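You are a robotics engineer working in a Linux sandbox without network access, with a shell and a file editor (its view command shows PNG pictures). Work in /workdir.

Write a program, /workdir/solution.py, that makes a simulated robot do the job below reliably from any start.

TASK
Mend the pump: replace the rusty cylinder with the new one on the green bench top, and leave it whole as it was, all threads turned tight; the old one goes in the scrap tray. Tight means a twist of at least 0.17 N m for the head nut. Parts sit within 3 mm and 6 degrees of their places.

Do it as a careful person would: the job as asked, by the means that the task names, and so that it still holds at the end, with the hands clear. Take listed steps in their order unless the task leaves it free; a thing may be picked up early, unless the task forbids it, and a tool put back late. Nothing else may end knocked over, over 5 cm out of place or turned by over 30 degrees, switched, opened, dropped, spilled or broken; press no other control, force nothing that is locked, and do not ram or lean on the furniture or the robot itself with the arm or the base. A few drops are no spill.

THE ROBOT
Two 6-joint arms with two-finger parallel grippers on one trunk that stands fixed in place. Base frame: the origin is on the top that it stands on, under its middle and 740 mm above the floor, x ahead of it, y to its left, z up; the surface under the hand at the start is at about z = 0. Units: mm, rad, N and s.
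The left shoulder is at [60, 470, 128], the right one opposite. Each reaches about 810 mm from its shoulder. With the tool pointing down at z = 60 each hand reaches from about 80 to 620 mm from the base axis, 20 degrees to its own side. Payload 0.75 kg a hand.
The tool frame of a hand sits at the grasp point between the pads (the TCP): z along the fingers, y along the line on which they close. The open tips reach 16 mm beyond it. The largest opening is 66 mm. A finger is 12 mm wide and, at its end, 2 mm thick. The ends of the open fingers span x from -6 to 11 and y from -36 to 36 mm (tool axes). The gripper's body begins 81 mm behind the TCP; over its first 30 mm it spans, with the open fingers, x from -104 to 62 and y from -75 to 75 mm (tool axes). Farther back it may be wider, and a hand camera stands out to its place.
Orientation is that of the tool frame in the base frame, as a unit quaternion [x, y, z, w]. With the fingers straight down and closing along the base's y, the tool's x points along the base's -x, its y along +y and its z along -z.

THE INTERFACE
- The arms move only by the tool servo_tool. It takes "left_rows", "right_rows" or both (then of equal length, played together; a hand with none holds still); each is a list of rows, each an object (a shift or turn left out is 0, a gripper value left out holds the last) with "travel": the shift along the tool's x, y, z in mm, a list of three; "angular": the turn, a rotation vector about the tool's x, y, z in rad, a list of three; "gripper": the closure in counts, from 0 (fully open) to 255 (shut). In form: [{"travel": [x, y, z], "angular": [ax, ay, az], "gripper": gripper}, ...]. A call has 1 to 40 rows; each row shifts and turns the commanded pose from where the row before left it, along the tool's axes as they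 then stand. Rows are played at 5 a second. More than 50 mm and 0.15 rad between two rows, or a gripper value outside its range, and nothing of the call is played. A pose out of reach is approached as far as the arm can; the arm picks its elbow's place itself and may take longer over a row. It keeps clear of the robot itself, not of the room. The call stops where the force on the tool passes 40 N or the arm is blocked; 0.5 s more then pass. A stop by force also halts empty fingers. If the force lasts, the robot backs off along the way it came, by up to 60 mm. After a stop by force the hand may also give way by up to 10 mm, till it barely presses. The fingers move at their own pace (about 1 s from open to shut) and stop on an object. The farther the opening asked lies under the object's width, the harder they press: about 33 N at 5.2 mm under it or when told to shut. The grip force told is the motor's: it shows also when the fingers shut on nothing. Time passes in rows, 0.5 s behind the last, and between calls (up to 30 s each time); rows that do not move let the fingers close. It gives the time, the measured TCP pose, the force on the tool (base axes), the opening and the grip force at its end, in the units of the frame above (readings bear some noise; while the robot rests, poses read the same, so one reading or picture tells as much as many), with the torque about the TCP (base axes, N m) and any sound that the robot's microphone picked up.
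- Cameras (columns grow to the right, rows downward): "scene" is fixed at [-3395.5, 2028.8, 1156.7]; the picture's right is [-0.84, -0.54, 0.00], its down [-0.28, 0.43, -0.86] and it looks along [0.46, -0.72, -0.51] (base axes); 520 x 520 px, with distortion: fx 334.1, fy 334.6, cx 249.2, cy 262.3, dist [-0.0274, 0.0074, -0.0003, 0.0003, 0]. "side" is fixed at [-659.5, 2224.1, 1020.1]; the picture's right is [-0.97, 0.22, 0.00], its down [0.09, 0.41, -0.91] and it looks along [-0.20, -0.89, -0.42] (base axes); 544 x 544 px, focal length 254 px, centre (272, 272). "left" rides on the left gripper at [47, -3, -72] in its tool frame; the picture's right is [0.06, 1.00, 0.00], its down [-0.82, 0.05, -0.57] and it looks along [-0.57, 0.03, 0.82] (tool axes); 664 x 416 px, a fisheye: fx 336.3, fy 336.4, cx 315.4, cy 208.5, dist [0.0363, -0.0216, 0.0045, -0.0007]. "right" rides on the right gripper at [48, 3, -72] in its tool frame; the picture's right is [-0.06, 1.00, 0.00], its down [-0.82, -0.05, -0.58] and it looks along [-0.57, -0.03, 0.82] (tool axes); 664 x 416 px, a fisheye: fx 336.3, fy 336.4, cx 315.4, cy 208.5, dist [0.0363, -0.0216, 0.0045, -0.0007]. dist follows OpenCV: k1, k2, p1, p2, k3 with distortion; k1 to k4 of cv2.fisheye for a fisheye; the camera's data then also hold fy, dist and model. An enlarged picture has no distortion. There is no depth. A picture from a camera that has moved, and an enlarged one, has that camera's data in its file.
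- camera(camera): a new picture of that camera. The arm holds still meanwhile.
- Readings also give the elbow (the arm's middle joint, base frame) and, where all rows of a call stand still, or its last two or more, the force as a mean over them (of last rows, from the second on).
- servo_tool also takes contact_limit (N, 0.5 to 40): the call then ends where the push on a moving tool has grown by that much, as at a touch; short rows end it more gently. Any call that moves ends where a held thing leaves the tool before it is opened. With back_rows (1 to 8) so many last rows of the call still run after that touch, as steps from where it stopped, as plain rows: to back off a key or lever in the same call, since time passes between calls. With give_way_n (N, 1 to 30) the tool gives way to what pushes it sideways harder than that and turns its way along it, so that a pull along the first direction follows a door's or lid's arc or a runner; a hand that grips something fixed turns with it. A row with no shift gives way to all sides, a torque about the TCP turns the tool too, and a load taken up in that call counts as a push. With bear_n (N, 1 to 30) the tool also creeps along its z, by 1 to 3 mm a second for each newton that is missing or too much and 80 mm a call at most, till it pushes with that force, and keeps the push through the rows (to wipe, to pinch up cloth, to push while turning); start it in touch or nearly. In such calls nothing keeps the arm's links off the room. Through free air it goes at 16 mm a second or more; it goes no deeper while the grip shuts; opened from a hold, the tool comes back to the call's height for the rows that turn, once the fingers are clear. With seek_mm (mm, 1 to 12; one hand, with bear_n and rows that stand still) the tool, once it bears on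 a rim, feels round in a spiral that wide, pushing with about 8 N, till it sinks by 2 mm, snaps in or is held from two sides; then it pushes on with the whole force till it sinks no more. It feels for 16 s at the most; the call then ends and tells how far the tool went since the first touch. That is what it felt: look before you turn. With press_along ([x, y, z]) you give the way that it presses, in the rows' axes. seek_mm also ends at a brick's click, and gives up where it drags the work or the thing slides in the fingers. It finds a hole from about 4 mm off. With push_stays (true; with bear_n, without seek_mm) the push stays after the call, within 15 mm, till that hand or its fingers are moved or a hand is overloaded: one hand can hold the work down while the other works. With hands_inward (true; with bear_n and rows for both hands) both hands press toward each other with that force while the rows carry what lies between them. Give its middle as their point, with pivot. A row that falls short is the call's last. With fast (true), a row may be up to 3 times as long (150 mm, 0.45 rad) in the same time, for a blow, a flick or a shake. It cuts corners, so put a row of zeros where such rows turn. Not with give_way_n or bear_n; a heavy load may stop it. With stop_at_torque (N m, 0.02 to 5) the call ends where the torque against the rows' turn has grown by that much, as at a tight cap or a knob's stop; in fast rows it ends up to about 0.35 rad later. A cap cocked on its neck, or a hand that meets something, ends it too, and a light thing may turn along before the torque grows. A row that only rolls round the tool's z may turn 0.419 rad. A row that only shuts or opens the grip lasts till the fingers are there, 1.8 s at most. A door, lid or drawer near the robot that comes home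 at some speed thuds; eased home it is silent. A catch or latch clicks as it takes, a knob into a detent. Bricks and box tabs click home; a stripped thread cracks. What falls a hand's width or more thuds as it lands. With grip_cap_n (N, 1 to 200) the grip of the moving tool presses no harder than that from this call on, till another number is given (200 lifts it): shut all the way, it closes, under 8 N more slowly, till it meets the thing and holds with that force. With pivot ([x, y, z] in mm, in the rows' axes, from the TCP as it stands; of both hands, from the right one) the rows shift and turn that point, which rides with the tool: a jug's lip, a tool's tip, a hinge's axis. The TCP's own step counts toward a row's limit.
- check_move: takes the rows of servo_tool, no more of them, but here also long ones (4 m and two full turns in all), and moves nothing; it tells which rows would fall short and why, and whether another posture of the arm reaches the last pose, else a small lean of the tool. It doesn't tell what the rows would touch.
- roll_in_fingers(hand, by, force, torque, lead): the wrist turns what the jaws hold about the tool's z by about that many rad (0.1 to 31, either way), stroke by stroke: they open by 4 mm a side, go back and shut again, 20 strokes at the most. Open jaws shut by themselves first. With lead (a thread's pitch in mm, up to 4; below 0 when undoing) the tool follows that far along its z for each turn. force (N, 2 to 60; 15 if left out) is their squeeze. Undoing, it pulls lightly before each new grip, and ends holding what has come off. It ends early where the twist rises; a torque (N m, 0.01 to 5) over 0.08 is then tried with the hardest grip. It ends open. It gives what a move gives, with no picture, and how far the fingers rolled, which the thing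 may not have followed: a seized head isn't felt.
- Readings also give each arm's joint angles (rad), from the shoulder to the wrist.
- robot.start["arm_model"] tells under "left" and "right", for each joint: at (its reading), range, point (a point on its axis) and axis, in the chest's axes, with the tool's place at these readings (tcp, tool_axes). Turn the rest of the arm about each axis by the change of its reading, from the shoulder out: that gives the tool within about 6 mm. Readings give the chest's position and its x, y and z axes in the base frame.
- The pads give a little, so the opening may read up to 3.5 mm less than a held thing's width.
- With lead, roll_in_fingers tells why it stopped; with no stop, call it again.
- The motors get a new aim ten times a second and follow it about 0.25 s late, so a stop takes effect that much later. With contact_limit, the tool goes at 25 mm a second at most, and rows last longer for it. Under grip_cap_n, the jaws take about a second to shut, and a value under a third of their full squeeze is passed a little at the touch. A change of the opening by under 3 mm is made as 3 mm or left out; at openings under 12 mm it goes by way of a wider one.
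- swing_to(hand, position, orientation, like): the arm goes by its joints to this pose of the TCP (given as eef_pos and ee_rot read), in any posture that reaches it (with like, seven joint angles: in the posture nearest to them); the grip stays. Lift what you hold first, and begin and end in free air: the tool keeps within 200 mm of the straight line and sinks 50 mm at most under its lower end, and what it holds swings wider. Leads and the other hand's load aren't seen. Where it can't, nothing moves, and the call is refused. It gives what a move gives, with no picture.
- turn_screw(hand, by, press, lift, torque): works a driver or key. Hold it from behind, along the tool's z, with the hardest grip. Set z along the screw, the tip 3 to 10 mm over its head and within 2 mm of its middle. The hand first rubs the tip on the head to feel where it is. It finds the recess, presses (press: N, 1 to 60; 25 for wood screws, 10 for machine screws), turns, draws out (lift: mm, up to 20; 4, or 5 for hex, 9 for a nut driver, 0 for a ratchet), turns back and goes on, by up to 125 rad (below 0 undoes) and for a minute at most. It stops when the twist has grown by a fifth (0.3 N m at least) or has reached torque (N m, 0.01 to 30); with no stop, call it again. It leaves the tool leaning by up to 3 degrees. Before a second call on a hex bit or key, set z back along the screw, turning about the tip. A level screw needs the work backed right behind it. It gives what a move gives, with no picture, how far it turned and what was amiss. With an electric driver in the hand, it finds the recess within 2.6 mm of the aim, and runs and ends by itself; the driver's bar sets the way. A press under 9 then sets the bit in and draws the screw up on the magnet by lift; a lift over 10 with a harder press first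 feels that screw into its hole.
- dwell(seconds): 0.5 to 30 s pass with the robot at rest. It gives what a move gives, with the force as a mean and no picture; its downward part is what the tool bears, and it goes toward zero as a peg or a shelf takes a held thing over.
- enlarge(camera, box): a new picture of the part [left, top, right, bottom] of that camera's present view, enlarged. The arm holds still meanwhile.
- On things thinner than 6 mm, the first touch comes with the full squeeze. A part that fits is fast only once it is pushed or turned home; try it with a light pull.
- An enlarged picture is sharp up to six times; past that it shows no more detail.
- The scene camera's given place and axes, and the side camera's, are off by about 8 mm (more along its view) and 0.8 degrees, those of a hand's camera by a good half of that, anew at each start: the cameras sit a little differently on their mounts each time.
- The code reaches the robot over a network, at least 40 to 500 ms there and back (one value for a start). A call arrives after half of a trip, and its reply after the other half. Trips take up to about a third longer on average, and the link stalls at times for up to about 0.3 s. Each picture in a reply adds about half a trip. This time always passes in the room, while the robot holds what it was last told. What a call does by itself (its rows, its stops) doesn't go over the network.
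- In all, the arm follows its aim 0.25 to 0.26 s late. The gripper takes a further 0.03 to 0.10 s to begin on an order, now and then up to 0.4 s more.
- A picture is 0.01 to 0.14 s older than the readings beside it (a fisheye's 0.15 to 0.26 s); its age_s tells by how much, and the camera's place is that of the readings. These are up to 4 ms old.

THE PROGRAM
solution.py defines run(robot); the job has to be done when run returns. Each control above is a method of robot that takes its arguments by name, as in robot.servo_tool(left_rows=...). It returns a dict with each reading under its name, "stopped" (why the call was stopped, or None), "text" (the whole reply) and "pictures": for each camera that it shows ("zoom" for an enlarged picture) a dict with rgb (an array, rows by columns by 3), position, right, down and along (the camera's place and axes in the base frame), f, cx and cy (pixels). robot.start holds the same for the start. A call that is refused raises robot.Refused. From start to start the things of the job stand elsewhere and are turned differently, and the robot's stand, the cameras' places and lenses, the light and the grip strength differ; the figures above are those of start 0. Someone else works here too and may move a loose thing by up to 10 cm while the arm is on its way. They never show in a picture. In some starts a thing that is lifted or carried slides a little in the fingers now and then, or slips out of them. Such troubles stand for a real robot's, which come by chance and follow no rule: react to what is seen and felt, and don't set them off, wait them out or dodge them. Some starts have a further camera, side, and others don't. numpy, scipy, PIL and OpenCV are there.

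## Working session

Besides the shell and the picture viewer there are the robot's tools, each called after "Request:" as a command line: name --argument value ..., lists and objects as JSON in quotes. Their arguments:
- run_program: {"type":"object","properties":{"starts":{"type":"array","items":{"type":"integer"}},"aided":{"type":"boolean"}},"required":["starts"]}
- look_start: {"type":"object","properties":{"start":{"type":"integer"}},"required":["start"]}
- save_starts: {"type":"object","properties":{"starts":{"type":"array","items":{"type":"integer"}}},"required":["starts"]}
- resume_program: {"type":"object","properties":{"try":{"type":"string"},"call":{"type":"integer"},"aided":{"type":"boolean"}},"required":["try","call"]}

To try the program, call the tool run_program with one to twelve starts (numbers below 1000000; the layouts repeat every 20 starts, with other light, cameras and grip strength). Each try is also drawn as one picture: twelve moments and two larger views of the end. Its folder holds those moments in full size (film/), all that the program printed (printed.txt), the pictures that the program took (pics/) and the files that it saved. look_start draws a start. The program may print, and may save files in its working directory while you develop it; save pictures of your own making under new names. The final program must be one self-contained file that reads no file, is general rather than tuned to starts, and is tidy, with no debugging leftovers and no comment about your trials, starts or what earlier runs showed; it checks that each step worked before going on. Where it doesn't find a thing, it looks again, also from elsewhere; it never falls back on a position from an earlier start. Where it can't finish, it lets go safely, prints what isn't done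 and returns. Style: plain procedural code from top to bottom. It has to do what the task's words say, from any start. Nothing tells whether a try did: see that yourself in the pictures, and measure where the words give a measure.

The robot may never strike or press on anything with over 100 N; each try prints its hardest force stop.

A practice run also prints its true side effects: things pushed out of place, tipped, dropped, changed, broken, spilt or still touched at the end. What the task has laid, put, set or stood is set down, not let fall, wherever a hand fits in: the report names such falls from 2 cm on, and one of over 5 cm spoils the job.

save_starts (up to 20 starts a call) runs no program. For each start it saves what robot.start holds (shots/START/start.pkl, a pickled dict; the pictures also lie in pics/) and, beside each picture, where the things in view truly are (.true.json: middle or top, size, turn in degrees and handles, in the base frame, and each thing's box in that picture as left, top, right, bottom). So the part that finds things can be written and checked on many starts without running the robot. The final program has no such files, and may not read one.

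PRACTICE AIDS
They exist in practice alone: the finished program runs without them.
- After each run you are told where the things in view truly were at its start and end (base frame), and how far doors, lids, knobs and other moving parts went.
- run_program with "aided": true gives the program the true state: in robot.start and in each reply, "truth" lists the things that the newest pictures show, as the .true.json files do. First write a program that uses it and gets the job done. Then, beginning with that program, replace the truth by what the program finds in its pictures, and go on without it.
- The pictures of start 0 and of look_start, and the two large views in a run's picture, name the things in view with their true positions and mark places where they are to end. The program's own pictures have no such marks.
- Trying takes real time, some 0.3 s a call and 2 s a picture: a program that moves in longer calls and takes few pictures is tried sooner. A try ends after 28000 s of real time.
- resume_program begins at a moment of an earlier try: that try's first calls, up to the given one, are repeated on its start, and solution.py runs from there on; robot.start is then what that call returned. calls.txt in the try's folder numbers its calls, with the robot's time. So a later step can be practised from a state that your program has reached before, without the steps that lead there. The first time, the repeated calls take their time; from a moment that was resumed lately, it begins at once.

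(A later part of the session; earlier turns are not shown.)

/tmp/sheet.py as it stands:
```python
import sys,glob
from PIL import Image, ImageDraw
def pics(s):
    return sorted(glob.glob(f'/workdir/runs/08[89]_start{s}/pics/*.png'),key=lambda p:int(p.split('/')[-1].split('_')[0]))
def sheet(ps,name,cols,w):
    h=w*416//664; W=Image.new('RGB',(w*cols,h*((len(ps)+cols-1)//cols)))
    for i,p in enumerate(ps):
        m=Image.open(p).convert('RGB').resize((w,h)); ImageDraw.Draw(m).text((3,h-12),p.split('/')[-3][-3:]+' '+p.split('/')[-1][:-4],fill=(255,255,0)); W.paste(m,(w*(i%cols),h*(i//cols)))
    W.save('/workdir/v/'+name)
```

Request:
run_program --starts '[904,905,906,907,908,909,910,911,912,913,914,915]'

```text
start 904: the program ran to its end; ended at 1035 s after 554 calls; force stops 0; side effects: none; picture: runs/089_start904/film.png
truly, at the start (base frame, mm): cylinder middle [164.0, -298.0, 25.0], turned 40.0 degrees; valve plate middle [125.0, 75.0, 154.0], turned -90.0 degrees; head gasket middle [125.0, 75.0, 160.0], turned -90.0 degrees; head cover middle [125.0, 75.0, 176.0], turned -90.0 degrees; valve plate middle [125.0, -115.0, 154.0], turned -90.0 degrees; head gasket middle [125.0, -115.0, 160.0], turned -90.0 degrees; head cover middle [125.0, -115.0, 175.0], turned -90.0 degrees; copper pipe middle [125.0, -20.0, 203.0], turned -90.0 degrees; head nut middle [164.0, 75.0, 194.0], turned -90.0 degrees; head nut middle [164.0, -115.0, 194.0], turned -90.0 degrees; rusty cylinder middle [125.0, 75.0, 125.0], turned -90.0 degrees; pump scrap top [111.0, 282.0, 4.0], turned -121.0 degrees; leaflet middle [321.0, -326.0, 133.0], turned -91.0 degrees; chip shield middle [150.0, 690.0, 29.0], turned 0.0 degrees; scrap tray middle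 [111.0, 282.0, 13.0], turned -121.0 degrees; collet block middle [150.0, 740.0, 9.0], turned -90.0 degrees
truly, at the end (base frame, mm): cylinder middle [125.0, 74.0, 125.0], turned 119.0 degrees; valve plate middle [124.0, 76.0, 154.0], turned -90.0 degrees; head gasket middle [125.0, 75.0, 160.0], turned -90.0 degrees; head cover middle [125.0, 75.0, 175.0], turned -90.0 degrees; cylinder middle [125.0, -115.0, 125.0], turned -90.0 degrees; valve plate middle [125.0, -115.0, 154.0], turned -90.0 degrees; head gasket middle [125.0, -115.0, 160.0], turned -90.0 degrees; head cover middle [125.0, -115.0, 175.0], turned -90.0 degrees; copper pipe middle [126.0, -20.0, 203.0], turned -90.0 degrees; head nut middle [86.0, 75.0, 194.0], turned -47.0 degrees; head nut middle [164.0, 75.0, 194.0], turned 123.0 degrees; head nut middle [86.0, -115.0, 194.0], turned -90.0 degrees; head nut middle [164.0, -115.0, 194.0], turned -90.0 degrees; rusty cylinder middle [112.0, 283.0, 29.0], turned -90.0 degrees; pump scrap top [111.0, 282.0, 4.0], turned -121.0 degrees; leaflet middle [321.0, -326.0, 133.0], turned -91.0 degrees
The pump is mended.

start 905: the program ran to its end; ended at 1153 s after 538 calls; force stops 0; side effects: none; picture: runs/089_start905/film.png
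truly, at the start (base frame, mm): cylinder middle [91.0, -277.0, 25.0], turned 2.0 degrees; valve plate middle [125.0, 125.0, 154.0], turned -90.0 degrees; head gasket middle [125.0, 125.0, 160.0], turned -90.0 degrees; head cover middle [125.0, 125.0, 176.0], turned -90.0 degrees; cylinder middle [125.0, -65.0, 125.0], turned -90.0 degrees; valve plate middle [125.0, -65.0, 154.0], turned -90.0 degrees; head gasket middle [125.0, -65.0, 160.0], turned -90.0 degrees; head cover middle [125.0, -65.0, 175.0], turned -90.0 degrees; copper pipe middle [125.0, 30.0, 203.0], turned -90.0 degrees; head nut middle [164.0, 125.0, 194.0], turned -90.0 degrees; head nut middle [164.0, -65.0, 194.0], turned -90.0 degrees; rusty cylinder middle [125.0, 125.0, 125.0], turned -90.0 degrees; pump scrap top [273.0, 291.0, 4.0], turned -56.0 degrees; scrap tray middle [273.0, 291.0, 13.0], turned -56.0 degrees; leaflet middle [316.0, -221.0, 133.0], turned -86.0 degrees
truly, at the end (base frame, mm): cylinder middle [125.0, 126.0, 125.0], turned 65.0 degrees; valve plate middle [125.0, 126.0, 154.0], turned -90.0 degrees; head gasket middle [125.0, 124.0, 160.0], turned -90.0 degrees; head cover middle [125.0, 124.0, 175.0], turned -90.0 degrees; cylinder middle [125.0, -65.0, 125.0], turned -90.0 degrees; valve plate middle [125.0, -65.0, 154.0], turned -90.0 degrees; head gasket middle [125.0, -65.0, 160.0], turned -90.0 degrees; head cover middle [125.0, -65.0, 175.0], turned -90.0 degrees; copper pipe middle [125.0, 29.0, 203.0], turned -90.0 degrees; head nut middle [86.0, 125.0, 194.0], turned 19.0 degrees; head nut middle [164.0, 125.0, 194.0], turned 53.0 degrees; head nut middle [86.0, -65.0, 194.0], turned -90.0 degrees; head nut middle [164.0, -65.0, 194.0], turned -90.0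 degrees; rusty cylinder middle [272.0, 290.0, 29.0], turned -90.0 degrees; pump scrap top [273.0, 291.0, 4.0], turned -56.0 degrees; leaflet middle [316.0, -221.0, 133.0], turned -86.0 degrees
The pump is mended.

start 906: the program ran to its end; ended at 1648 s after 757 calls; force stops 0; side effects: none; picture: runs/089_start906/film.png
truly, at the start (base frame, mm): cylinder middle [211.0, -227.0, 25.0], turned 131.0 degrees; head cover middle [175.0, 125.0, 176.0], turned -90.0 degrees; cylinder middle [175.0, -65.0, 125.0], turned -90.0 degrees; valve plate middle [175.0, -65.0, 154.0], turned -90.0 degrees; head gasket middle [175.0, -65.0, 160.0], turned -90.0 degrees; head cover middle [175.0, -65.0, 175.0], turned -90.0 degrees; copper pipe middle [175.0, 30.0, 203.0], turned -90.0 degrees; head nut middle [136.0, 125.0, 194.0], turned -90.0 degrees; head nut middle [214.0, 125.0, 194.0], turned -90.0 degrees; head nut middle [136.0, -65.0, 194.0], turned -90.0 degrees; head nut middle [214.0, -65.0, 194.0], turned -90.0 degrees; rusty cylinder middle [175.0, 125.0, 125.0], turned -90.0 degrees; pump scrap top [355.0, 140.0, 4.0], turned 113.0 degrees; leaflet middle [370.0, -303.0, 133.0], turned -92.0 degrees; scrap tray middle [355.0, 140.0, 13.0], turned 113.0 degrees
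truly, at the end (base frame, mm): cylinder middle [176.0, 125.0, 125.0], turned 136.0 degrees; valve plate middle [175.0, 126.0, 154.0], turned -90.0 degrees; head gasket middle [176.0, 125.0, 160.0], turned -90.0 degrees; head cover middle [175.0, 125.0, 175.0], turned -90.0 degrees; cylinder middle [175.0, -65.0, 125.0], turned -90.0 degrees; valve plate middle [175.0, -65.0, 154.0], turned -90.0 degrees; head gasket middle [175.0, -65.0, 160.0], turned -90.0 degrees; head cover middle [175.0, -65.0, 175.0], turned -90.0 degrees; copper pipe middle [174.0, 30.0, 203.0], turned -90.0 degrees; head nut middle [136.0, 125.0, 194.0], turned -42.0 degrees; head nut middle [214.0, 125.0, 194.0], turned 122.0 degrees; head nut middle [136.0, -65.0, 194.0], turned -90.0 degrees; head nut middle [214.0, -65.0, 194.0], turned -90.0 degrees; rusty cylinder middle [355.0, 142.0, 29.0], turned -60.0 degrees; pump scrap top [355.0, 140.0, 4.0], turned 113.0 degrees; leaflet middle [370.0, -303.0, 133.0], turned -92.0 degrees
Setback: the plate slipped out of the fingers.
Setback: the plate is not where it was.
The pump is mended.

start 907: the program ran to its end; ended at 1265 s after 632 calls; force stops 0; side effects: none; picture: runs/089_start907/film.png
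truly, at the start (base frame, mm): cylinder middle [120.0, -334.0, 25.0], turned -121.0 degrees; valve plate middle [125.0, 75.0, 154.0], turned -90.0 degrees; head gasket middle [125.0, 75.0, 160.0], turned -90.0 degrees; head cover middle [125.0, 75.0, 176.0], turned -90.0 degrees; cylinder middle [125.0, -115.0, 125.0], turned -90.0 degrees; valve plate middle [125.0, -115.0, 154.0], turned -90.0 degrees; head gasket middle [125.0, -115.0, 160.0], turned -90.0 degrees; head cover middle [125.0, -115.0, 175.0], turned -90.0 degrees; copper pipe middle [125.0, -20.0, 203.0], turned -90.0 degrees; head nut middle [86.0, 75.0, 194.0], turned -90.0 degrees; head nut middle [164.0, 75.0, 194.0], turned -90.0 degrees; head nut middle [86.0, -115.0, 194.0], turned -90.0 degrees; head nut middle [164.0, -115.0, 194.0], turned -90.0 degrees; rusty cylinder middle [125.0, 75.0, 125.0], turned -90.0 degrees; pump scrap top [178.0, 286.0, 4.0], turned -94.0 degrees; leaflet middle [324.0, -361.0, 133.0], turned -91.0 degrees
truly, at the end (base frame, mm): cylinder middle [125.0, 75.0, 125.0], turned -164.0 degrees; valve plate middle [126.0, 75.0, 154.0], turned -90.0 degrees; head gasket middle [126.0, 75.0, 160.0], turned -90.0 degrees; head cover middle [126.0, 75.0, 175.0], turned -90.0 degrees; cylinder middle [125.0, -115.0, 125.0], turned -90.0 degrees; valve plate middle [125.0, -115.0, 154.0], turned -90.0 degrees; head gasket middle [125.0, -115.0, 160.0], turned -90.0 degrees; head cover middle [125.0, -115.0, 175.0], turned -90.0 degrees; copper pipe middle [125.0, -20.0, 203.0], turned -90.0 degrees; head nut middle [86.0, 75.0, 194.0], turned -134.0 degrees; head nut middle [164.0, 75.0, 194.0], turned 108.0 degrees; head nut middle [86.0, -115.0, 194.0], turned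 -90.0 degrees; head nut middle [164.0, -115.0, 194.0], turned -90.0 degrees; rusty cylinder middle [178.0, 285.0, 29.0], turned -90.0 degrees; pump scrap top [178.0, 285.0, 4.0], turned -94.0 degrees; leaflet middle [324.0, -361.0, 133.0], turned -91.0 degrees
Setback: the nut slipped out of the fingers.
Setback: the cylinder is not where it was.
The pump is mended.

start 908: the program ran to its end; ended at 2577 s after 1495 calls; force stops 0; side effects: none; picture: runs/089_start908/film.png
truly, at the start (base frame, mm): cylinder middle [206.0, -213.0, 25.0], turned 109.0 degrees; valve plate middle [175.0, 125.0, 154.0], turned -90.0 degrees; head gasket middle [175.0, 125.0, 160.0], turned -90.0 degrees; head cover middle [175.0, 125.0, 176.0], turned -90.0 degrees; cylinder middle [175.0, -65.0, 125.0], turned -90.0 degrees; valve plate middle [175.0, -65.0, 154.0], turned -90.0 degrees; head gasket middle [175.0, -65.0, 160.0], turned -90.0 degrees; head cover middle [175.0, -65.0, 175.0], turned -90.0 degrees; copper pipe middle [175.0, 30.0, 203.0], turned -90.0 degrees; head nut middle [136.0, 125.0, 194.0], turned -90.0 degrees; head nut middle [214.0, 125.0, 194.0], turned -90.0 degrees; head nut middle [214.0, -65.0, 194.0], turned -90.0 degrees; rusty cylinder middle [175.0, 125.0, 125.0], turned -90.0 degrees; pump scrap top [300.0, 250.0, 4.0], turned -70.0 degrees; scrap tray middle [300.0, 250.0, 13.0], turned -70.0 degrees; leaflet middle [400.0, -229.0, 133.0], turned -90.0 degrees
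truly, at the end (base frame, mm): cylinder middle [175.0, 125.0, 125.0], turned 84.0 degrees; head cover middle [284.0, 414.0, 18.0], turned -121.0 degrees; cylinder middle [175.0, -65.0, 125.0], turned -90.0 degrees; valve plate middle [175.0, -65.0, 154.0], turned -90.0 degrees; head gasket middle [175.0, -65.0, 160.0], turned -90.0 degrees; head cover middle [175.0, -65.0, 175.0], turned -90.0 degrees; copper pipe middle [175.0, -66.0, 189.0], turned -180.0 degrees; head nut middle [327.0, 98.0, 10.0], turned 180.0 degrees; head nut middle [136.0, -65.0, 194.0], turned -90.0 degrees; rusty cylinder middle [300.0, 249.0, 29.0], turned -90.0 degrees; pump scrap top [301.0, 250.0, 4.0], turned -70.0 degrees; leaflet middle [400.0, -229.0, 133.0], turned -90.0 degrees; scrap tray middle [301.0, 250.0, 13.0], turned -70.0 degrees
Setback: the gasket does not sit right.
Setback: the gasket does not go on.
Setback: the gasket does not go on.
Setback: the gasket does not go on.
Setback: the gasket does not go on.
Setback: the gasket does not go on.
Setback: the gasket does not go on.
Setback: the gasket does not go on.
Setback: the gasket does not go on.
Setback: the gasket does not go on.
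Setback: the gasket does not go on.
Setback: the gasket does not go on.
Setback: the gasket does not go on.
Setback: the gasket does not go on.
Setback: the gasket does not go on.
Stopped: there were too many setbacks. Not done: build head, fit nuts, fit pipe.

start 909: the program ran to its end; ended at 1113 s after 578 calls; force stops 0; side effects: none; picture: runs/089_start909/film.png
truly, at the start (base frame, mm): cylinder middle [30.0, -242.0, 25.0], turned 57.0 degrees; valve plate middle [175.0, 125.0, 154.0], turned -90.0 degrees; head gasket middle [175.0, 125.0, 160.0], turned -90.0 degrees; head cover middle [175.0, 125.0, 176.0], turned -90.0 degrees; cylinder middle [175.0, -65.0, 125.0], turned -90.0 degrees; valve plate middle [175.0, -65.0, 154.0], turned -90.0 degrees; head gasket middle [175.0, -65.0, 160.0], turned -90.0 degrees; head cover middle [175.0, -65.0, 175.0], turned -90.0 degrees; copper pipe middle [175.0, 30.0, 203.0], turned -90.0 degrees; head nut middle [136.0, 125.0, 194.0], turned -90.0 degrees; head nut middle [214.0, 125.0, 194.0], turned -90.0 degrees; head nut middle [136.0, -65.0, 194.0], turned -90.0 degrees; head nut middle [214.0, -65.0, 194.0], turned -90.0 degrees; rusty cylinder middle [175.0, 125.0, 125.0], turned -90.0 degrees; pump scrap top [291.0, 281.0, 4.0], turned -70.0 degrees; scrap tray middle [291.0, 281.0, 13.0], turned -70.0 degrees
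truly, at the end (base frame, mm): cylinder middle [176.0, 125.0, 125.0], turned 61.0 degrees; valve plate middle [176.0, 124.0, 154.0], turned -90.0 degrees; head gasket middle [175.0, 125.0, 160.0], turned -90.0 degrees; head cover middle [175.0, 125.0, 175.0], turned -90.0 degrees; cylinder middle [175.0, -65.0, 125.0], turned -90.0 degrees; valve plate middle [175.0, -65.0, 154.0], turned -90.0 degrees; head gasket middle [175.0, -65.0, 160.0], turned -90.0 degrees; head cover middle [175.0, -65.0, 175.0], turned -90.0 degrees; copper pipe middle [174.0, 30.0, 203.0], turned -90.0 degrees; head nut middle [136.0, 125.0, 194.0], turned 6.0 degrees; head nut middle [214.0, 125.0, 194.0], turned 19.0 degrees; head nut middle [136.0, -65.0, 194.0], turned -90.0 degrees; head nut middle [214.0, -65.0, 194.0], turned -90.0 degrees; rusty cylinder middle [292.0, 282.0, 29.0], turned -75.0 degrees; pump scrap top [292.0, 281.0, 4.0], turned -70.0 degrees; leaflet middle [377.0, -193.0, 133.0], turned -88.0 degrees
The pump is mended.

start 910: the program ran to its end; ended at 1001 s after 555 calls; force stops 0; side effects: none; picture: runs/089_start910/film.png
truly, at the start (base frame, mm): cylinder middle [96.0, -288.0, 25.0], turned 46.0 degrees; valve plate middle [125.0, 75.0, 154.0], turned -90.0 degrees; head gasket middle [125.0, 75.0, 160.0], turned -90.0 degrees; head cover middle [125.0, 75.0, 176.0], turned -90.0 degrees; cylinder middle [125.0, -115.0, 125.0], turned -90.0 degrees; valve plate middle [125.0, -115.0, 154.0], turned -90.0 degrees; head gasket middle [125.0, -115.0, 160.0], turned -90.0 degrees; head cover middle [125.0, -115.0, 175.0], turned -90.0 degrees; head nut middle [164.0, -115.0, 194.0], turned -90.0 degrees; rusty cylinder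 middle [125.0, 75.0, 125.0], turned -90.0 degrees; pump scrap top [108.0, 280.0, 4.0], turned -118.0 degrees; leaflet middle [349.0, -303.0, 133.0], turned -90.0 degrees; chip shield middle [150.0, 690.0, 29.0], turned 0.0 degrees; scrap tray middle [108.0, 280.0, 13.0], turned -118.0 degrees
truly, at the end (base frame, mm): cylinder middle [125.0, 75.0, 125.0], turned 125.0 degrees; valve plate middle [125.0, 74.0, 154.0], turned -90.0 degrees; head gasket middle [125.0, 75.0, 160.0], turned -90.0 degrees; head cover middle [125.0, 75.0, 175.0], turned -90.0 degrees; cylinder middle [125.0, -115.0, 125.0], turned -90.0 degrees; valve plate middle [125.0, -115.0, 154.0], turned -90.0 degrees; head gasket middle [125.0, -115.0, 160.0], turned -90.0 degrees; head cover middle [125.0, -115.0, 175.0], turned -90.0 degrees; copper pipe middle [124.0, -20.0, 203.0], turned -90.0 degrees; head nut middle [86.0, 75.0, 194.0], turned -32.0 degrees; head nut middle [164.0, 75.0, 194.0], turned -7.0 degrees; head nut middle [86.0, -115.0, 194.0], turned -90.0 degrees; head nut middle [164.0, -115.0, 194.0], turned -90.0 degrees; rusty cylinder middle [107.0, 279.0, 29.0], turned -90.0 degrees; pump scrap top [108.0, 280.0, 4.0], turned -118.0 degrees; leaflet middle [349.0, -303.0, 133.0], turned -90.0 degrees
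The pump is mended.

start 911: the program ran to its end; ended at 1136 s after 557 calls; force stops 0; side effects: none; picture: runs/089_start911/film.png
truly, at the start (base frame, mm): cylinder middle [153.0, -361.0, 25.0], turned -144.0 degrees; head cover middle [125.0, 25.0, 176.0], turned -90.0 degrees; cylinder middle [125.0, -165.0, 125.0], turned -90.0 degrees; valve plate middle [125.0, -165.0, 154.0], turned -90.0 degrees; head cover middle [125.0, -165.0, 175.0], turned -90.0 degrees; rusty cylinder middle [125.0, 25.0, 125.0], turned -90.0 degrees; pump scrap top [36.0, 189.0, 4.0], turned -60.0 degrees; leaflet middle [330.0, -401.0, 133.0], turned -91.0 degrees; chip shield middle [150.0, 640.0, 29.0], turned 0.0 degrees; collet block middle [150.0, 690.0, 9.0], turned -90.0 degrees
truly, at the end (base frame, mm): cylinder middle [125.0, 25.0, 125.0], turned -19.0 degrees; valve plate middle [125.0, 24.0, 154.0], turned -90.0 degrees; head gasket middle [126.0, 25.0, 160.0], turned -90.0 degrees; head cover middle [126.0, 25.0, 175.0], turned -90.0 degrees; cylinder middle [125.0, -165.0, 125.0], turned -90.0 degrees; valve plate middle [125.0, -165.0, 154.0], turned -90.0 degrees; head gasket middle [125.0, -165.0, 160.0], turned -90.0 degrees; head cover middle [125.0, -165.0, 175.0], turned -90.0 degrees; copper pipe middle [126.0, -70.0, 203.0], turned -90.0 degrees; head nut middle [86.0, 25.0, 194.0], turned 44.0 degrees; head nut middle [164.0, 25.0, 194.0], turned -10.0 degrees; head nut middle [86.0, -165.0, 194.0], turned -90.0 degrees; head nut middle [164.0, -165.0, 194.0], turned -90.0 degrees; rusty cylinder middle [36.0, 189.0, 29.0], turned -45.0 degrees; pump scrap top [36.0, 189.0, 4.0], turned -60.0 degrees; leaflet middle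 [330.0, -401.0, 133.0], turned -91.0 degrees
The pump is mended.

start 912: the program ran to its end; ended at 1516 s after 780 calls; force stops 0; side effects: none; picture: runs/089_start912/film.png
truly, at the start (base frame, mm): cylinder middle [128.0, -305.0, 25.0], turned -133.0 degrees; head gasket middle [175.0, 125.0, 160.0], turned -90.0 degrees; head cover middle [175.0, 125.0, 176.0], turned -90.0 degrees; cylinder middle [175.0, -65.0, 125.0], turned -90.0 degrees; valve plate middle [175.0, -65.0, 154.0], turned -90.0 degrees; head gasket middle [175.0, -65.0, 160.0], turned -90.0 degrees; head cover middle [175.0, -65.0, 175.0], turned -90.0 degrees; copper pipe middle [175.0, 30.0, 203.0], turned -90.0 degrees; head nut middle [136.0, 125.0, 194.0], turned -90.0 degrees; head nut middle [214.0, 125.0, 194.0], turned -90.0 degrees; head nut middle [214.0, -65.0, 194.0], turned -90.0 degrees; rusty cylinder middle [175.0, 125.0, 125.0], turned -90.0 degrees; pump scrap top [307.0, 260.0, 4.0], turned -106.0 degrees; scrap tray middle [307.0, 260.0, 13.0], turned -106.0 degrees; leaflet middle [371.0, -169.0, 133.0], turned -87.0 degrees
truly, at the end (base frame, mm): cylinder middle [175.0, 125.0, 125.0], turned -39.0 degrees; valve plate middle [174.0, 124.0, 154.0], turned -90.0 degrees; head gasket middle [174.0, 124.0, 160.0], turned -90.0 degrees; head cover middle [175.0, 125.0, 175.0], turned -90.0 degrees; cylinder middle [175.0, -65.0, 125.0], turned -90.0 degrees; valve plate middle [175.0, -65.0, 154.0], turned -90.0 degrees; head gasket middle [175.0, -65.0, 160.0], turned -90.0 degrees; head cover middle [175.0, -65.0, 175.0], turned -90.0 degrees; copper pipe middle [174.0, 29.0, 203.0], turned -90.0 degrees; head nut middle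 [136.0, 125.0, 194.0], turned -32.0 degrees; head nut middle [214.0, 125.0, 194.0], turned 98.0 degrees; head nut middle [136.0, -65.0, 194.0], turned -90.0 degrees; head nut middle [214.0, -65.0, 194.0], turned -90.0 degrees; rusty cylinder middle [308.0, 260.0, 29.0], turned -90.0 degrees; pump scrap top [307.0, 260.0, 4.0], turned -106.0 degrees; leaflet middle [371.0, -169.0, 133.0], turned -87.0 degrees
Setback: the gasket slipped out of the fingers.
Setback: the nut slipped out of the fingers.
Setback: the nut is not where it was.
Setback: the nut is not where it was.
The pump is mended.

start 913: the program ran to its end; ended at 1493 s after 743 calls; force stops 0; side effects: none; picture: runs/089_start913/film.png
truly, at the start (base frame, mm): cylinder middle [54.0, -264.0, 25.0], turned -119.0 degrees; valve plate middle [175.0, 25.0, 154.0], turned -90.0 degrees; head gasket middle [175.0, 25.0, 160.0], turned -90.0 degrees; head cover middle [175.0, 25.0, 176.0], turned -90.0 degrees; head gasket middle [175.0, -165.0, 160.0], turned -90.0 degrees; head cover middle [175.0, -165.0, 175.0], turned -90.0 degrees; copper pipe middle [175.0, -70.0, 203.0], turned -90.0 degrees; head nut middle [136.0, 25.0, 194.0], turned -90.0 degrees; head nut middle [214.0, 25.0, 194.0], turned -90.0 degrees; head nut middle [136.0, -165.0, 194.0], turned -90.0 degrees; head nut middle [214.0, -165.0, 194.0], turned -90.0 degrees; rusty cylinder middle [175.0, 25.0, 125.0], turned -90.0 degrees; pump scrap top [135.0, 202.0, 4.0], turned -121.0 degrees; leaflet middle [375.0, -423.0, 133.0], turned -91.0 degrees; chip shield middle [200.0, 640.0, 29.0], turned 0.0 degrees; collet block middle [200.0, 690.0, 9.0], turned -90.0 degrees
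truly, at the end (base frame, mm): cylinder middle [175.0, 26.0, 125.0], turned 136.0 degrees; valve plate middle [176.0, 24.0, 154.0], turned -90.0 degrees; head gasket middle [175.0, 24.0, 160.0], turned -90.0 degrees; head cover middle [175.0, 25.0, 175.0], turned -90.0 degrees; cylinder middle [175.0, -165.0, 125.0], turned -90.0 degrees; valve plate middle [175.0, -165.0, 154.0], turned -90.0 degrees; head gasket middle [175.0, -165.0, 160.0], turned -90.0 degrees; head cover middle [175.0, -165.0, 175.0], turned -90.0 degrees; copper pipe middle [176.0, -71.0, 203.0], turned -90.0 degrees; head nut middle [136.0, 25.0, 194.0], turned 34.0 degrees; head nut middle [214.0, 25.0, 194.0], turned 161.0 degrees; head nut middle [136.0, -165.0, 194.0], turned -90.0 degrees; head nut middle [214.0, -165.0, 194.0], turned -90.0 degrees; rusty cylinder middle [135.0, 202.0, 29.0], turned -90.0 degrees; pump scrap top [135.0, 202.0, 4.0], turned -121.0 degrees; leaflet middle [375.0, -423.0, 133.0], turned -91.0 degrees
Setback: the nut slipped out of the fingers.
Setback: the gasket slipped out of the fingers.
The pump is mended.

start 914: the program ran to its end; ended at 1164 s after 556 calls; force stops 0; side effects: none; picture: runs/089_start914/film.png
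truly, at the start (base frame, mm): cylinder middle [70.0, -255.0, 25.0], turned 145.0 degrees; valve plate middle [125.0, 125.0, 154.0], turned -90.0 degrees; head gasket middle [125.0, 125.0, 160.0], turned -90.0 degrees; head cover middle [125.0, 125.0, 176.0], turned -90.0 degrees; cylinder middle [125.0, -65.0, 125.0], turned -90.0 degrees; valve plate middle [125.0, -65.0, 154.0], turned -90.0 degrees; head gasket middle [125.0, -65.0, 160.0], turned -90.0 degrees; head cover middle [125.0, -65.0, 175.0], turned -90.0 degrees; copper pipe middle [125.0, 30.0, 203.0], turned -90.0 degrees; head nut middle [164.0, 125.0, 194.0], turned -90.0 degrees; head nut middle [164.0, -65.0, 194.0], turned -90.0 degrees; rusty cylinder middle [125.0, 125.0, 125.0], turned -90.0 degrees; pump scrap top [283.0, 216.0, 4.0], turned -81.0 degrees; scrap tray middle [283.0, 216.0, 13.0], turned -81.0 degrees; leaflet middle [330.0, -208.0, 133.0], turned -94.0 degrees
truly, at the end (base frame, mm): cylinder middle [125.0, 125.0, 125.0], turned 180.0 degrees; valve plate middle [126.0, 124.0, 154.0], turned -90.0 degrees; head gasket middle [126.0, 125.0, 160.0], turned -90.0 degrees; head cover middle [125.0, 125.0, 175.0], turned -90.0 degrees; cylinder middle [125.0, -65.0, 125.0], turned -90.0 degrees; valve plate middle [125.0, -65.0, 154.0], turned -90.0 degrees; head gasket middle [125.0, -65.0, 160.0], turned -90.0 degrees; head cover middle [125.0, -65.0, 175.0], turned -90.0 degrees; copper pipe middle [125.0, 29.0, 203.0], turned -90.0 degrees; head nut middle [86.0, 125.0, 194.0], turned -32.0 degrees; head nut middle [164.0, 125.0, 194.0], turned 53.0 degrees; head nut middle [86.0, -65.0, 194.0], turned -90.0 degrees; head nut middle [164.0, -65.0, 194.0], turned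 -90.0 degrees; rusty cylinder middle [282.0, 217.0, 29.0], turned -90.0 degrees; pump scrap top [283.0, 216.0, 4.0], turned -81.0 degrees; leaflet middle [330.0, -208.0, 133.0], turned -94.0 degrees
The pump is mended.

start 915: the program ran to its end; ended at 1289 s after 559 calls; force stops 0; side effects: none; picture: runs/089_start915/film.png
truly, at the start (base frame, mm): cylinder middle [119.0, -272.0, 25.0], turned -68.0 degrees; valve plate middle [125.0, 75.0, 154.0], turned -90.0 degrees; head gasket middle [125.0, 75.0, 160.0], turned -90.0 degrees; head cover middle [125.0, 75.0, 176.0], turned -90.0 degrees; cylinder middle [125.0, -115.0, 125.0], turned -90.0 degrees; valve plate middle [125.0, -115.0, 154.0], turned -90.0 degrees; head gasket middle [125.0, -115.0, 160.0], turned -90.0 degrees; head cover middle [125.0, -115.0, 175.0], turned -90.0 degrees; copper pipe middle [125.0, -20.0, 203.0], turned -90.0 degrees; head nut middle [86.0, 75.0, 194.0], turned -90.0 degrees; head nut middle [164.0, 75.0, 194.0], turned -90.0 degrees; head nut middle [86.0, -115.0, 194.0], turned -90.0 degrees; head nut middle [164.0, -115.0, 194.0], turned -90.0 degrees; rusty cylinder middle [125.0, 75.0, 125.0], turned -90.0 degrees; pump scrap top [167.0, 274.0, 4.0], turned -60.0 degrees; leaflet middle [317.0, -307.0, 133.0], turned -94.0 degrees
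truly, at the end (base frame, mm): cylinder middle [125.0, 76.0, 125.0], turned -94.0 degrees; valve plate middle [126.0, 74.0, 154.0], turned -90.0 degrees; head gasket middle [125.0, 76.0, 160.0], turned -90.0 degrees; head cover middle [125.0, 75.0, 175.0], turned -90.0 degrees; cylinder middle [125.0, -115.0, 125.0], turned -90.0 degrees; valve plate middle [125.0, -115.0, 154.0], turned -90.0 degrees; head gasket middle [125.0, -115.0, 160.0], turned -90.0 degrees; head cover middle [125.0, -115.0, 175.0], turned -90.0 degrees; copper pipe middle [125.0, -19.0, 203.0], turned -90.0 degrees; head nut middle [86.0, 75.0, 194.0], turned -18.0 degrees; head nut middle [164.0, 75.0, 194.0], turned 12.0 degrees; head nut middle [86.0, -115.0, 194.0], turned -90.0 degrees; head nut middle [164.0, -115.0, 194.0], turned -90.0 degrees; rusty cylinder middle [168.0, 274.0, 29.0], turned -90.0 degrees; pump scrap top [167.0, 274.0, 4.0], turned -60.0 degrees; leaflet middle [317.0, -307.0, 133.0], turned -94.0 degrees
The pump is mended.
```

```bash
cd /workdir; cmp solution.py solution_clean_v5.py && echo "clean v5 in place"; sed -i 's#runs/088_start#runs/08[89]_start#' /tmp/sheet.py; python3 - <<'E'
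import sys; sys.path.insert(0,'/tmp')
from sheet import *
p=pics(908); print(len(p))
sheet(p[58:88],'a.png',5,300)
E
```

```text
clean v5 in place
423
```

View /workdir/v/a.png

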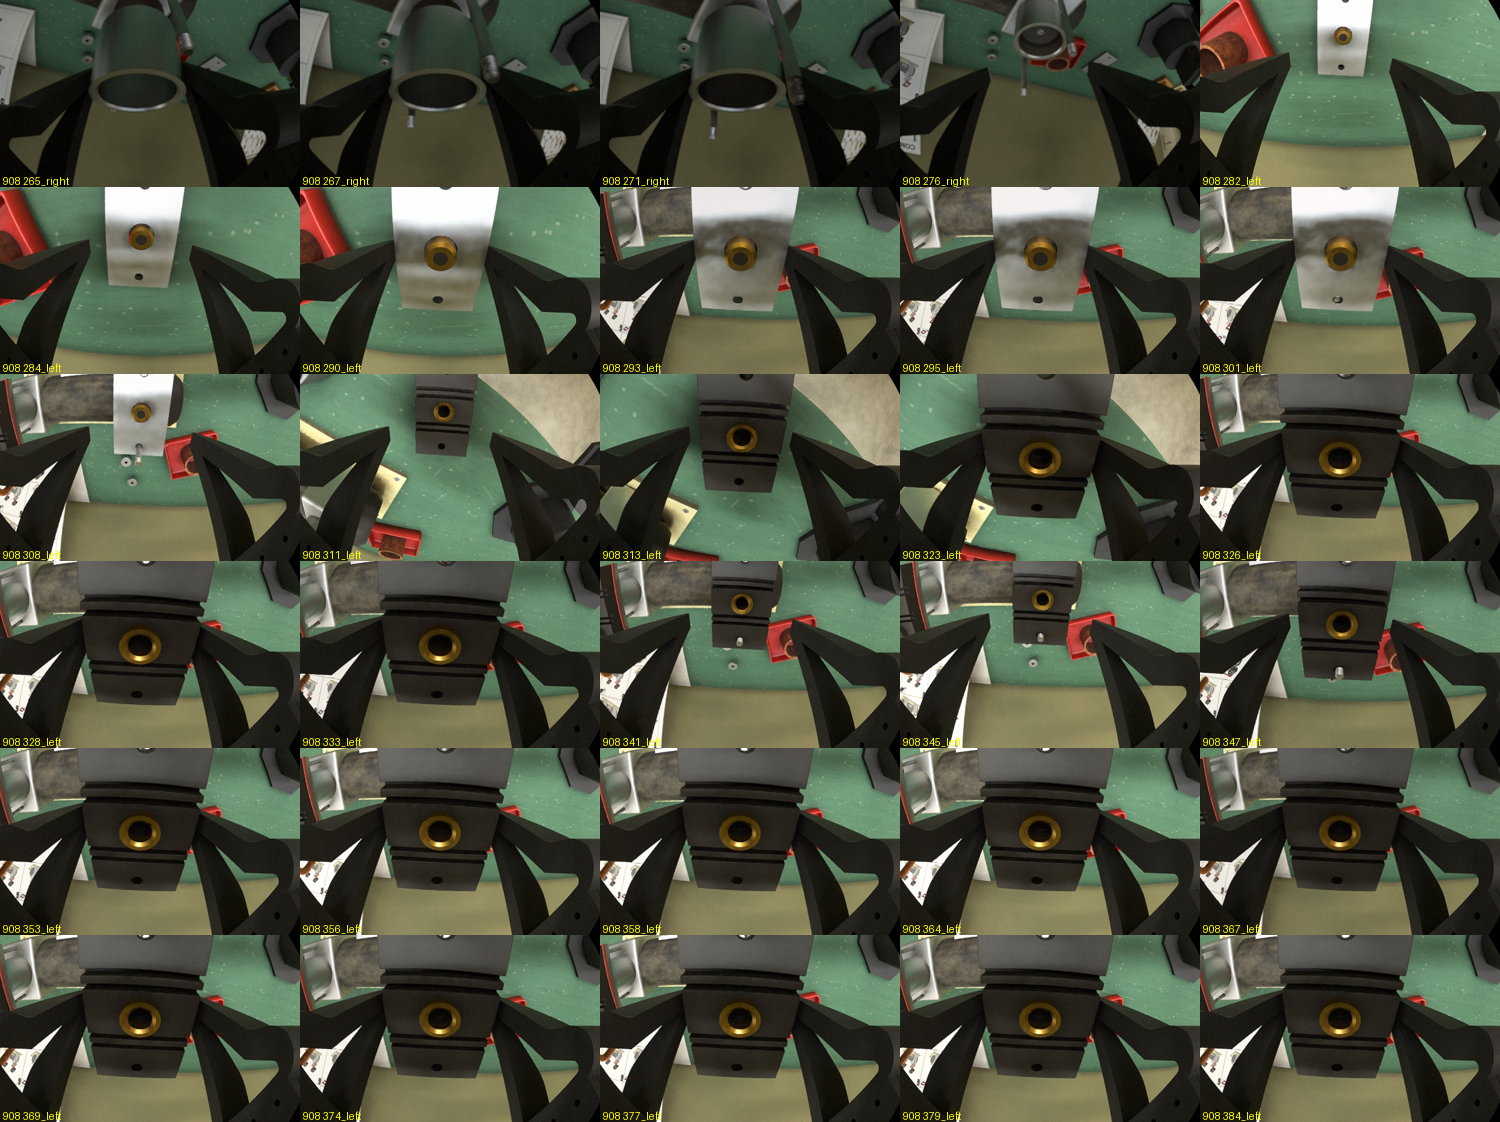

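```bash
cd /workdir && cmp solution.py solution_clean_v5.py && echo same && wc -l solution.py && grep -nE "open\(|imread|pickle|truth|np\.load|imwrite|\.save\(" solution.py; ls -d runs/089_*; for d in runs/089_*; do echo "== $d"; tail -n 12 $d/printed.txt | cut -c1-160; done; cat /tmp/sheet.py | head -40
```

```text
same
2169 solution.py
runs/089_start904
runs/089_start905
runs/089_start906
runs/089_start907
runs/089_start908
runs/089_start909
runs/089_start910
runs/089_start911
runs/089_start912
runs/089_start913
runs/089_start914
runs/089_start915
== runs/089_start904
The pump is mended.
== runs/089_start905
The pump is mended.
== runs/089_start906
Setback: the plate slipped out of the fingers.
Setback: the plate is not where it was.
The pump is mended.
== runs/089_start907
Setback: the nut slipped out of the fingers.
Setback: the cylinder is not where it was.
The pump is mended.
== runs/089_start908
Setback: the gasket does not go on.
Setback: the gasket does not go on.
Setback: the gasket does not go on.
Setback: the gasket does not go on.
Setback: the gasket does not go on.
Setback: the gasket does not go on.
Setback: the gasket does not go on.
Setback: the gasket does not go on.
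Setback: the gasket does not go on.
Setback: the gasket does not go on.
Setback: the gasket does not go on.
Stopped: there were too many setbacks. Not done: build head, fit nuts, fit pipe.
== runs/089_start909
The pump is mended.
== runs/089_start910
The pump is mended.
== runs/089_start911
The pump is mended.
== runs/089_start912
Setback: the gasket slipped out of the fingers.
Setback: the nut slipped out of the fingers.
Setback: the nut is not where it was.
Setback: the nut is not where it was.
The pump is mended.
== runs/089_start913
Setback: the nut slipped out of the fingers.
Setback: the gasket slipped out of the fingers.
The pump is mended.
== runs/089_start914
The pump is mended.
== runs/089_start915
The pump is mended.
import sys,glob
from PIL import Image, ImageDraw
def pics(s):
    return sorted(glob.glob(f'/workdir/runs/08[89]_start{s}/pics/*.png'),key=lambda p:int(p.split('/')[-1].split('_')[0]))
def sheet(ps,name,cols,w):
    h=w*416//664; W=Image.new('RGB',(w*cols,h*((len(ps)+cols-1)//cols)))
    for i,p in enumerate(ps):
        m=Image.open(p).convert('RGB').resize((w,h)); ImageDraw.Draw(m).text((3,h-12),p.split('/')[-3][-3:]+' '+p.split('/')[-1][:-4],fill=(255,255,0)); W.paste(m,(w*(i%cols),h*(i//cols)))
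    W.save('/workdir/v/'+name)
```

```bash
cd /workdir && python3 -c "
import sys; sys.path.insert(0,'/tmp')
from sheet import *
p=pics(906); print(len(p))
sheet(p[-74:-32],'a.png',6,300)
"; ls runs/089_start906 runs/089_start906/film; ls runs/089_start906/*.png runs/*089*.png 2>/dev/null
```

```text
176
runs/089_start906:
calls.txt
film
film.png
pics
printed.txt
solution.py

runs/089_start906/film:
00_0s.png
01_44s.png
02_121s.png
03_173s.png
04_250s.png
05_393s.png
06_545s.png
07_837s.png
08_990s.png
09_1159s.png
10_1430s.png
11_1648s.png
runs/089_start906/film.png
```

View /workdir/v/a.png

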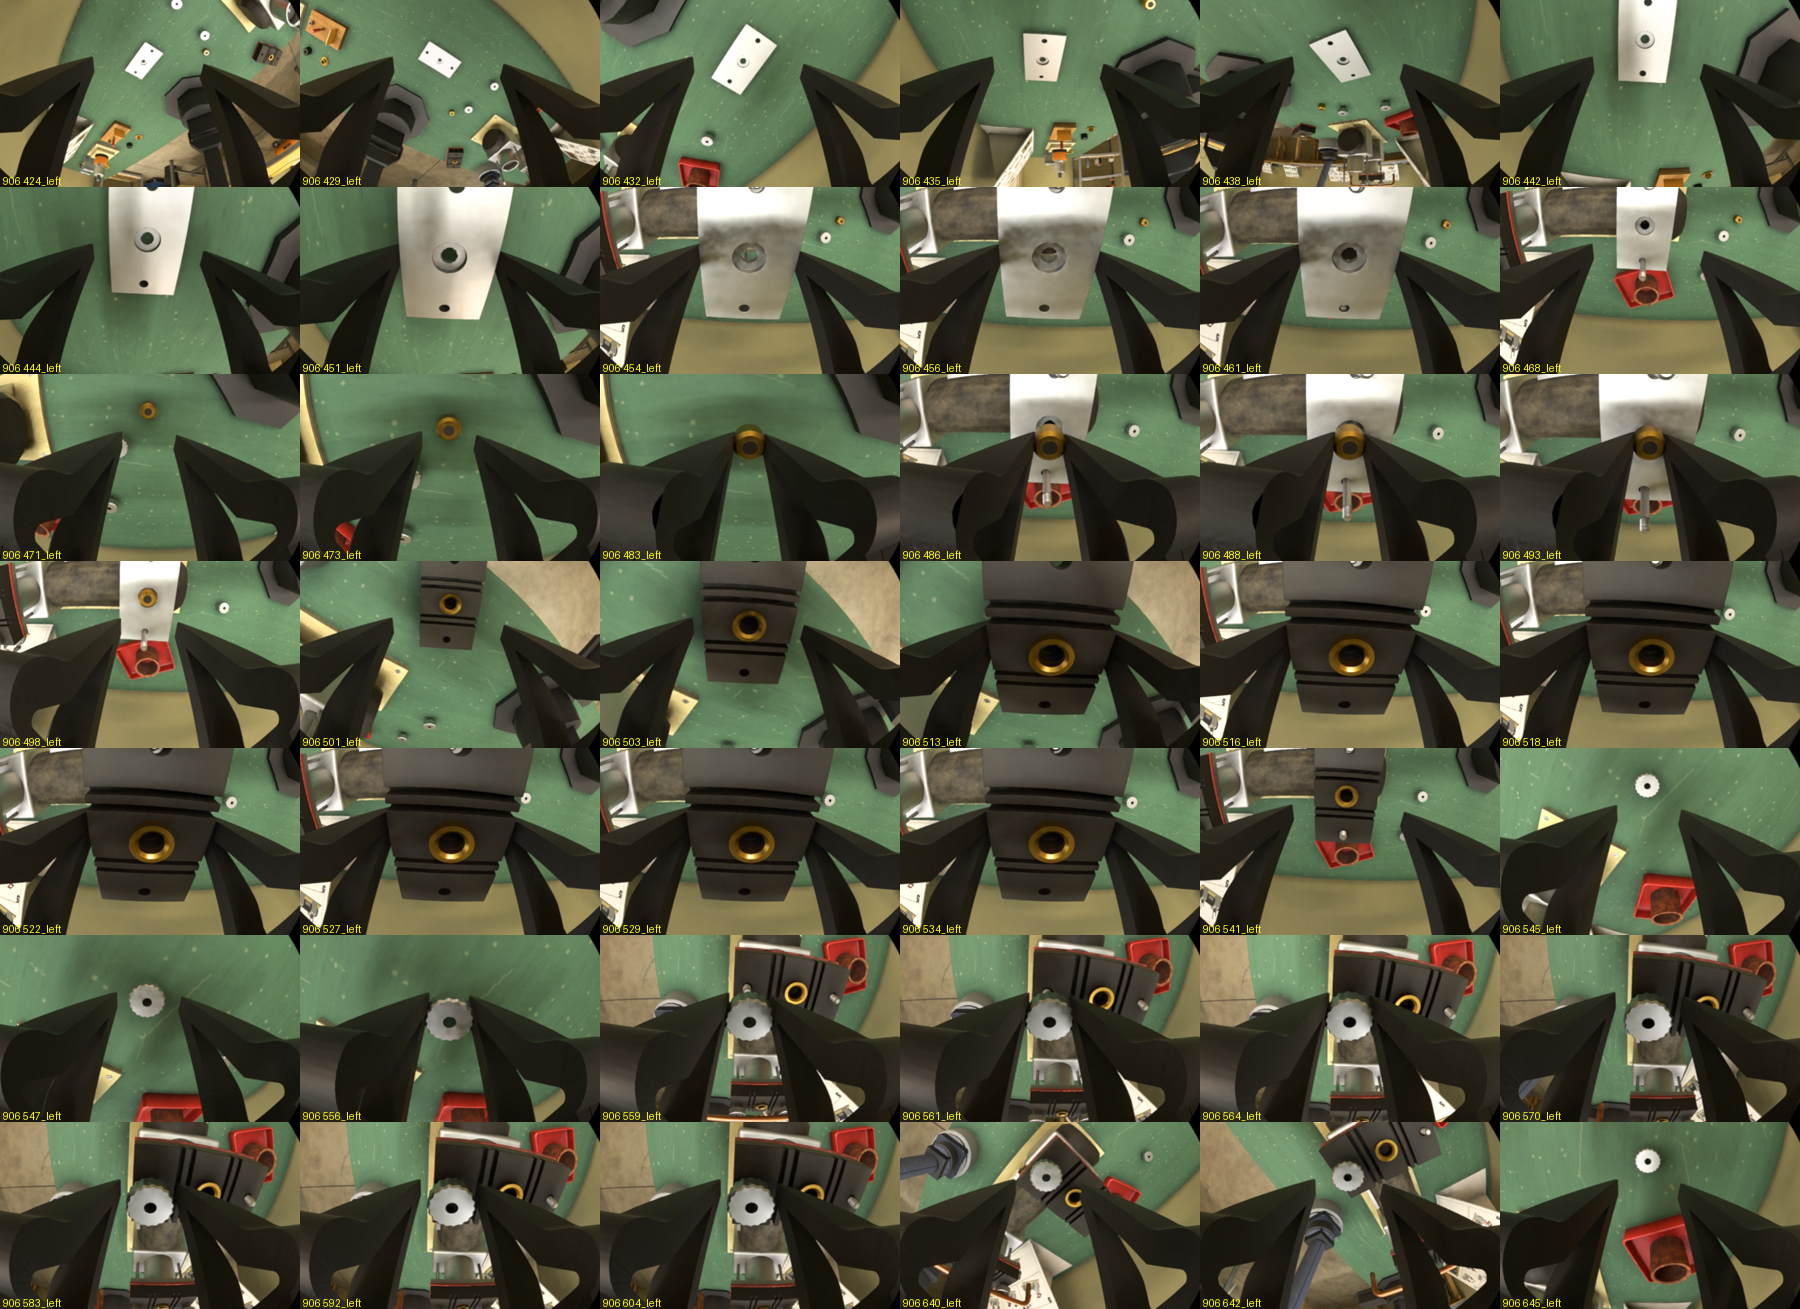

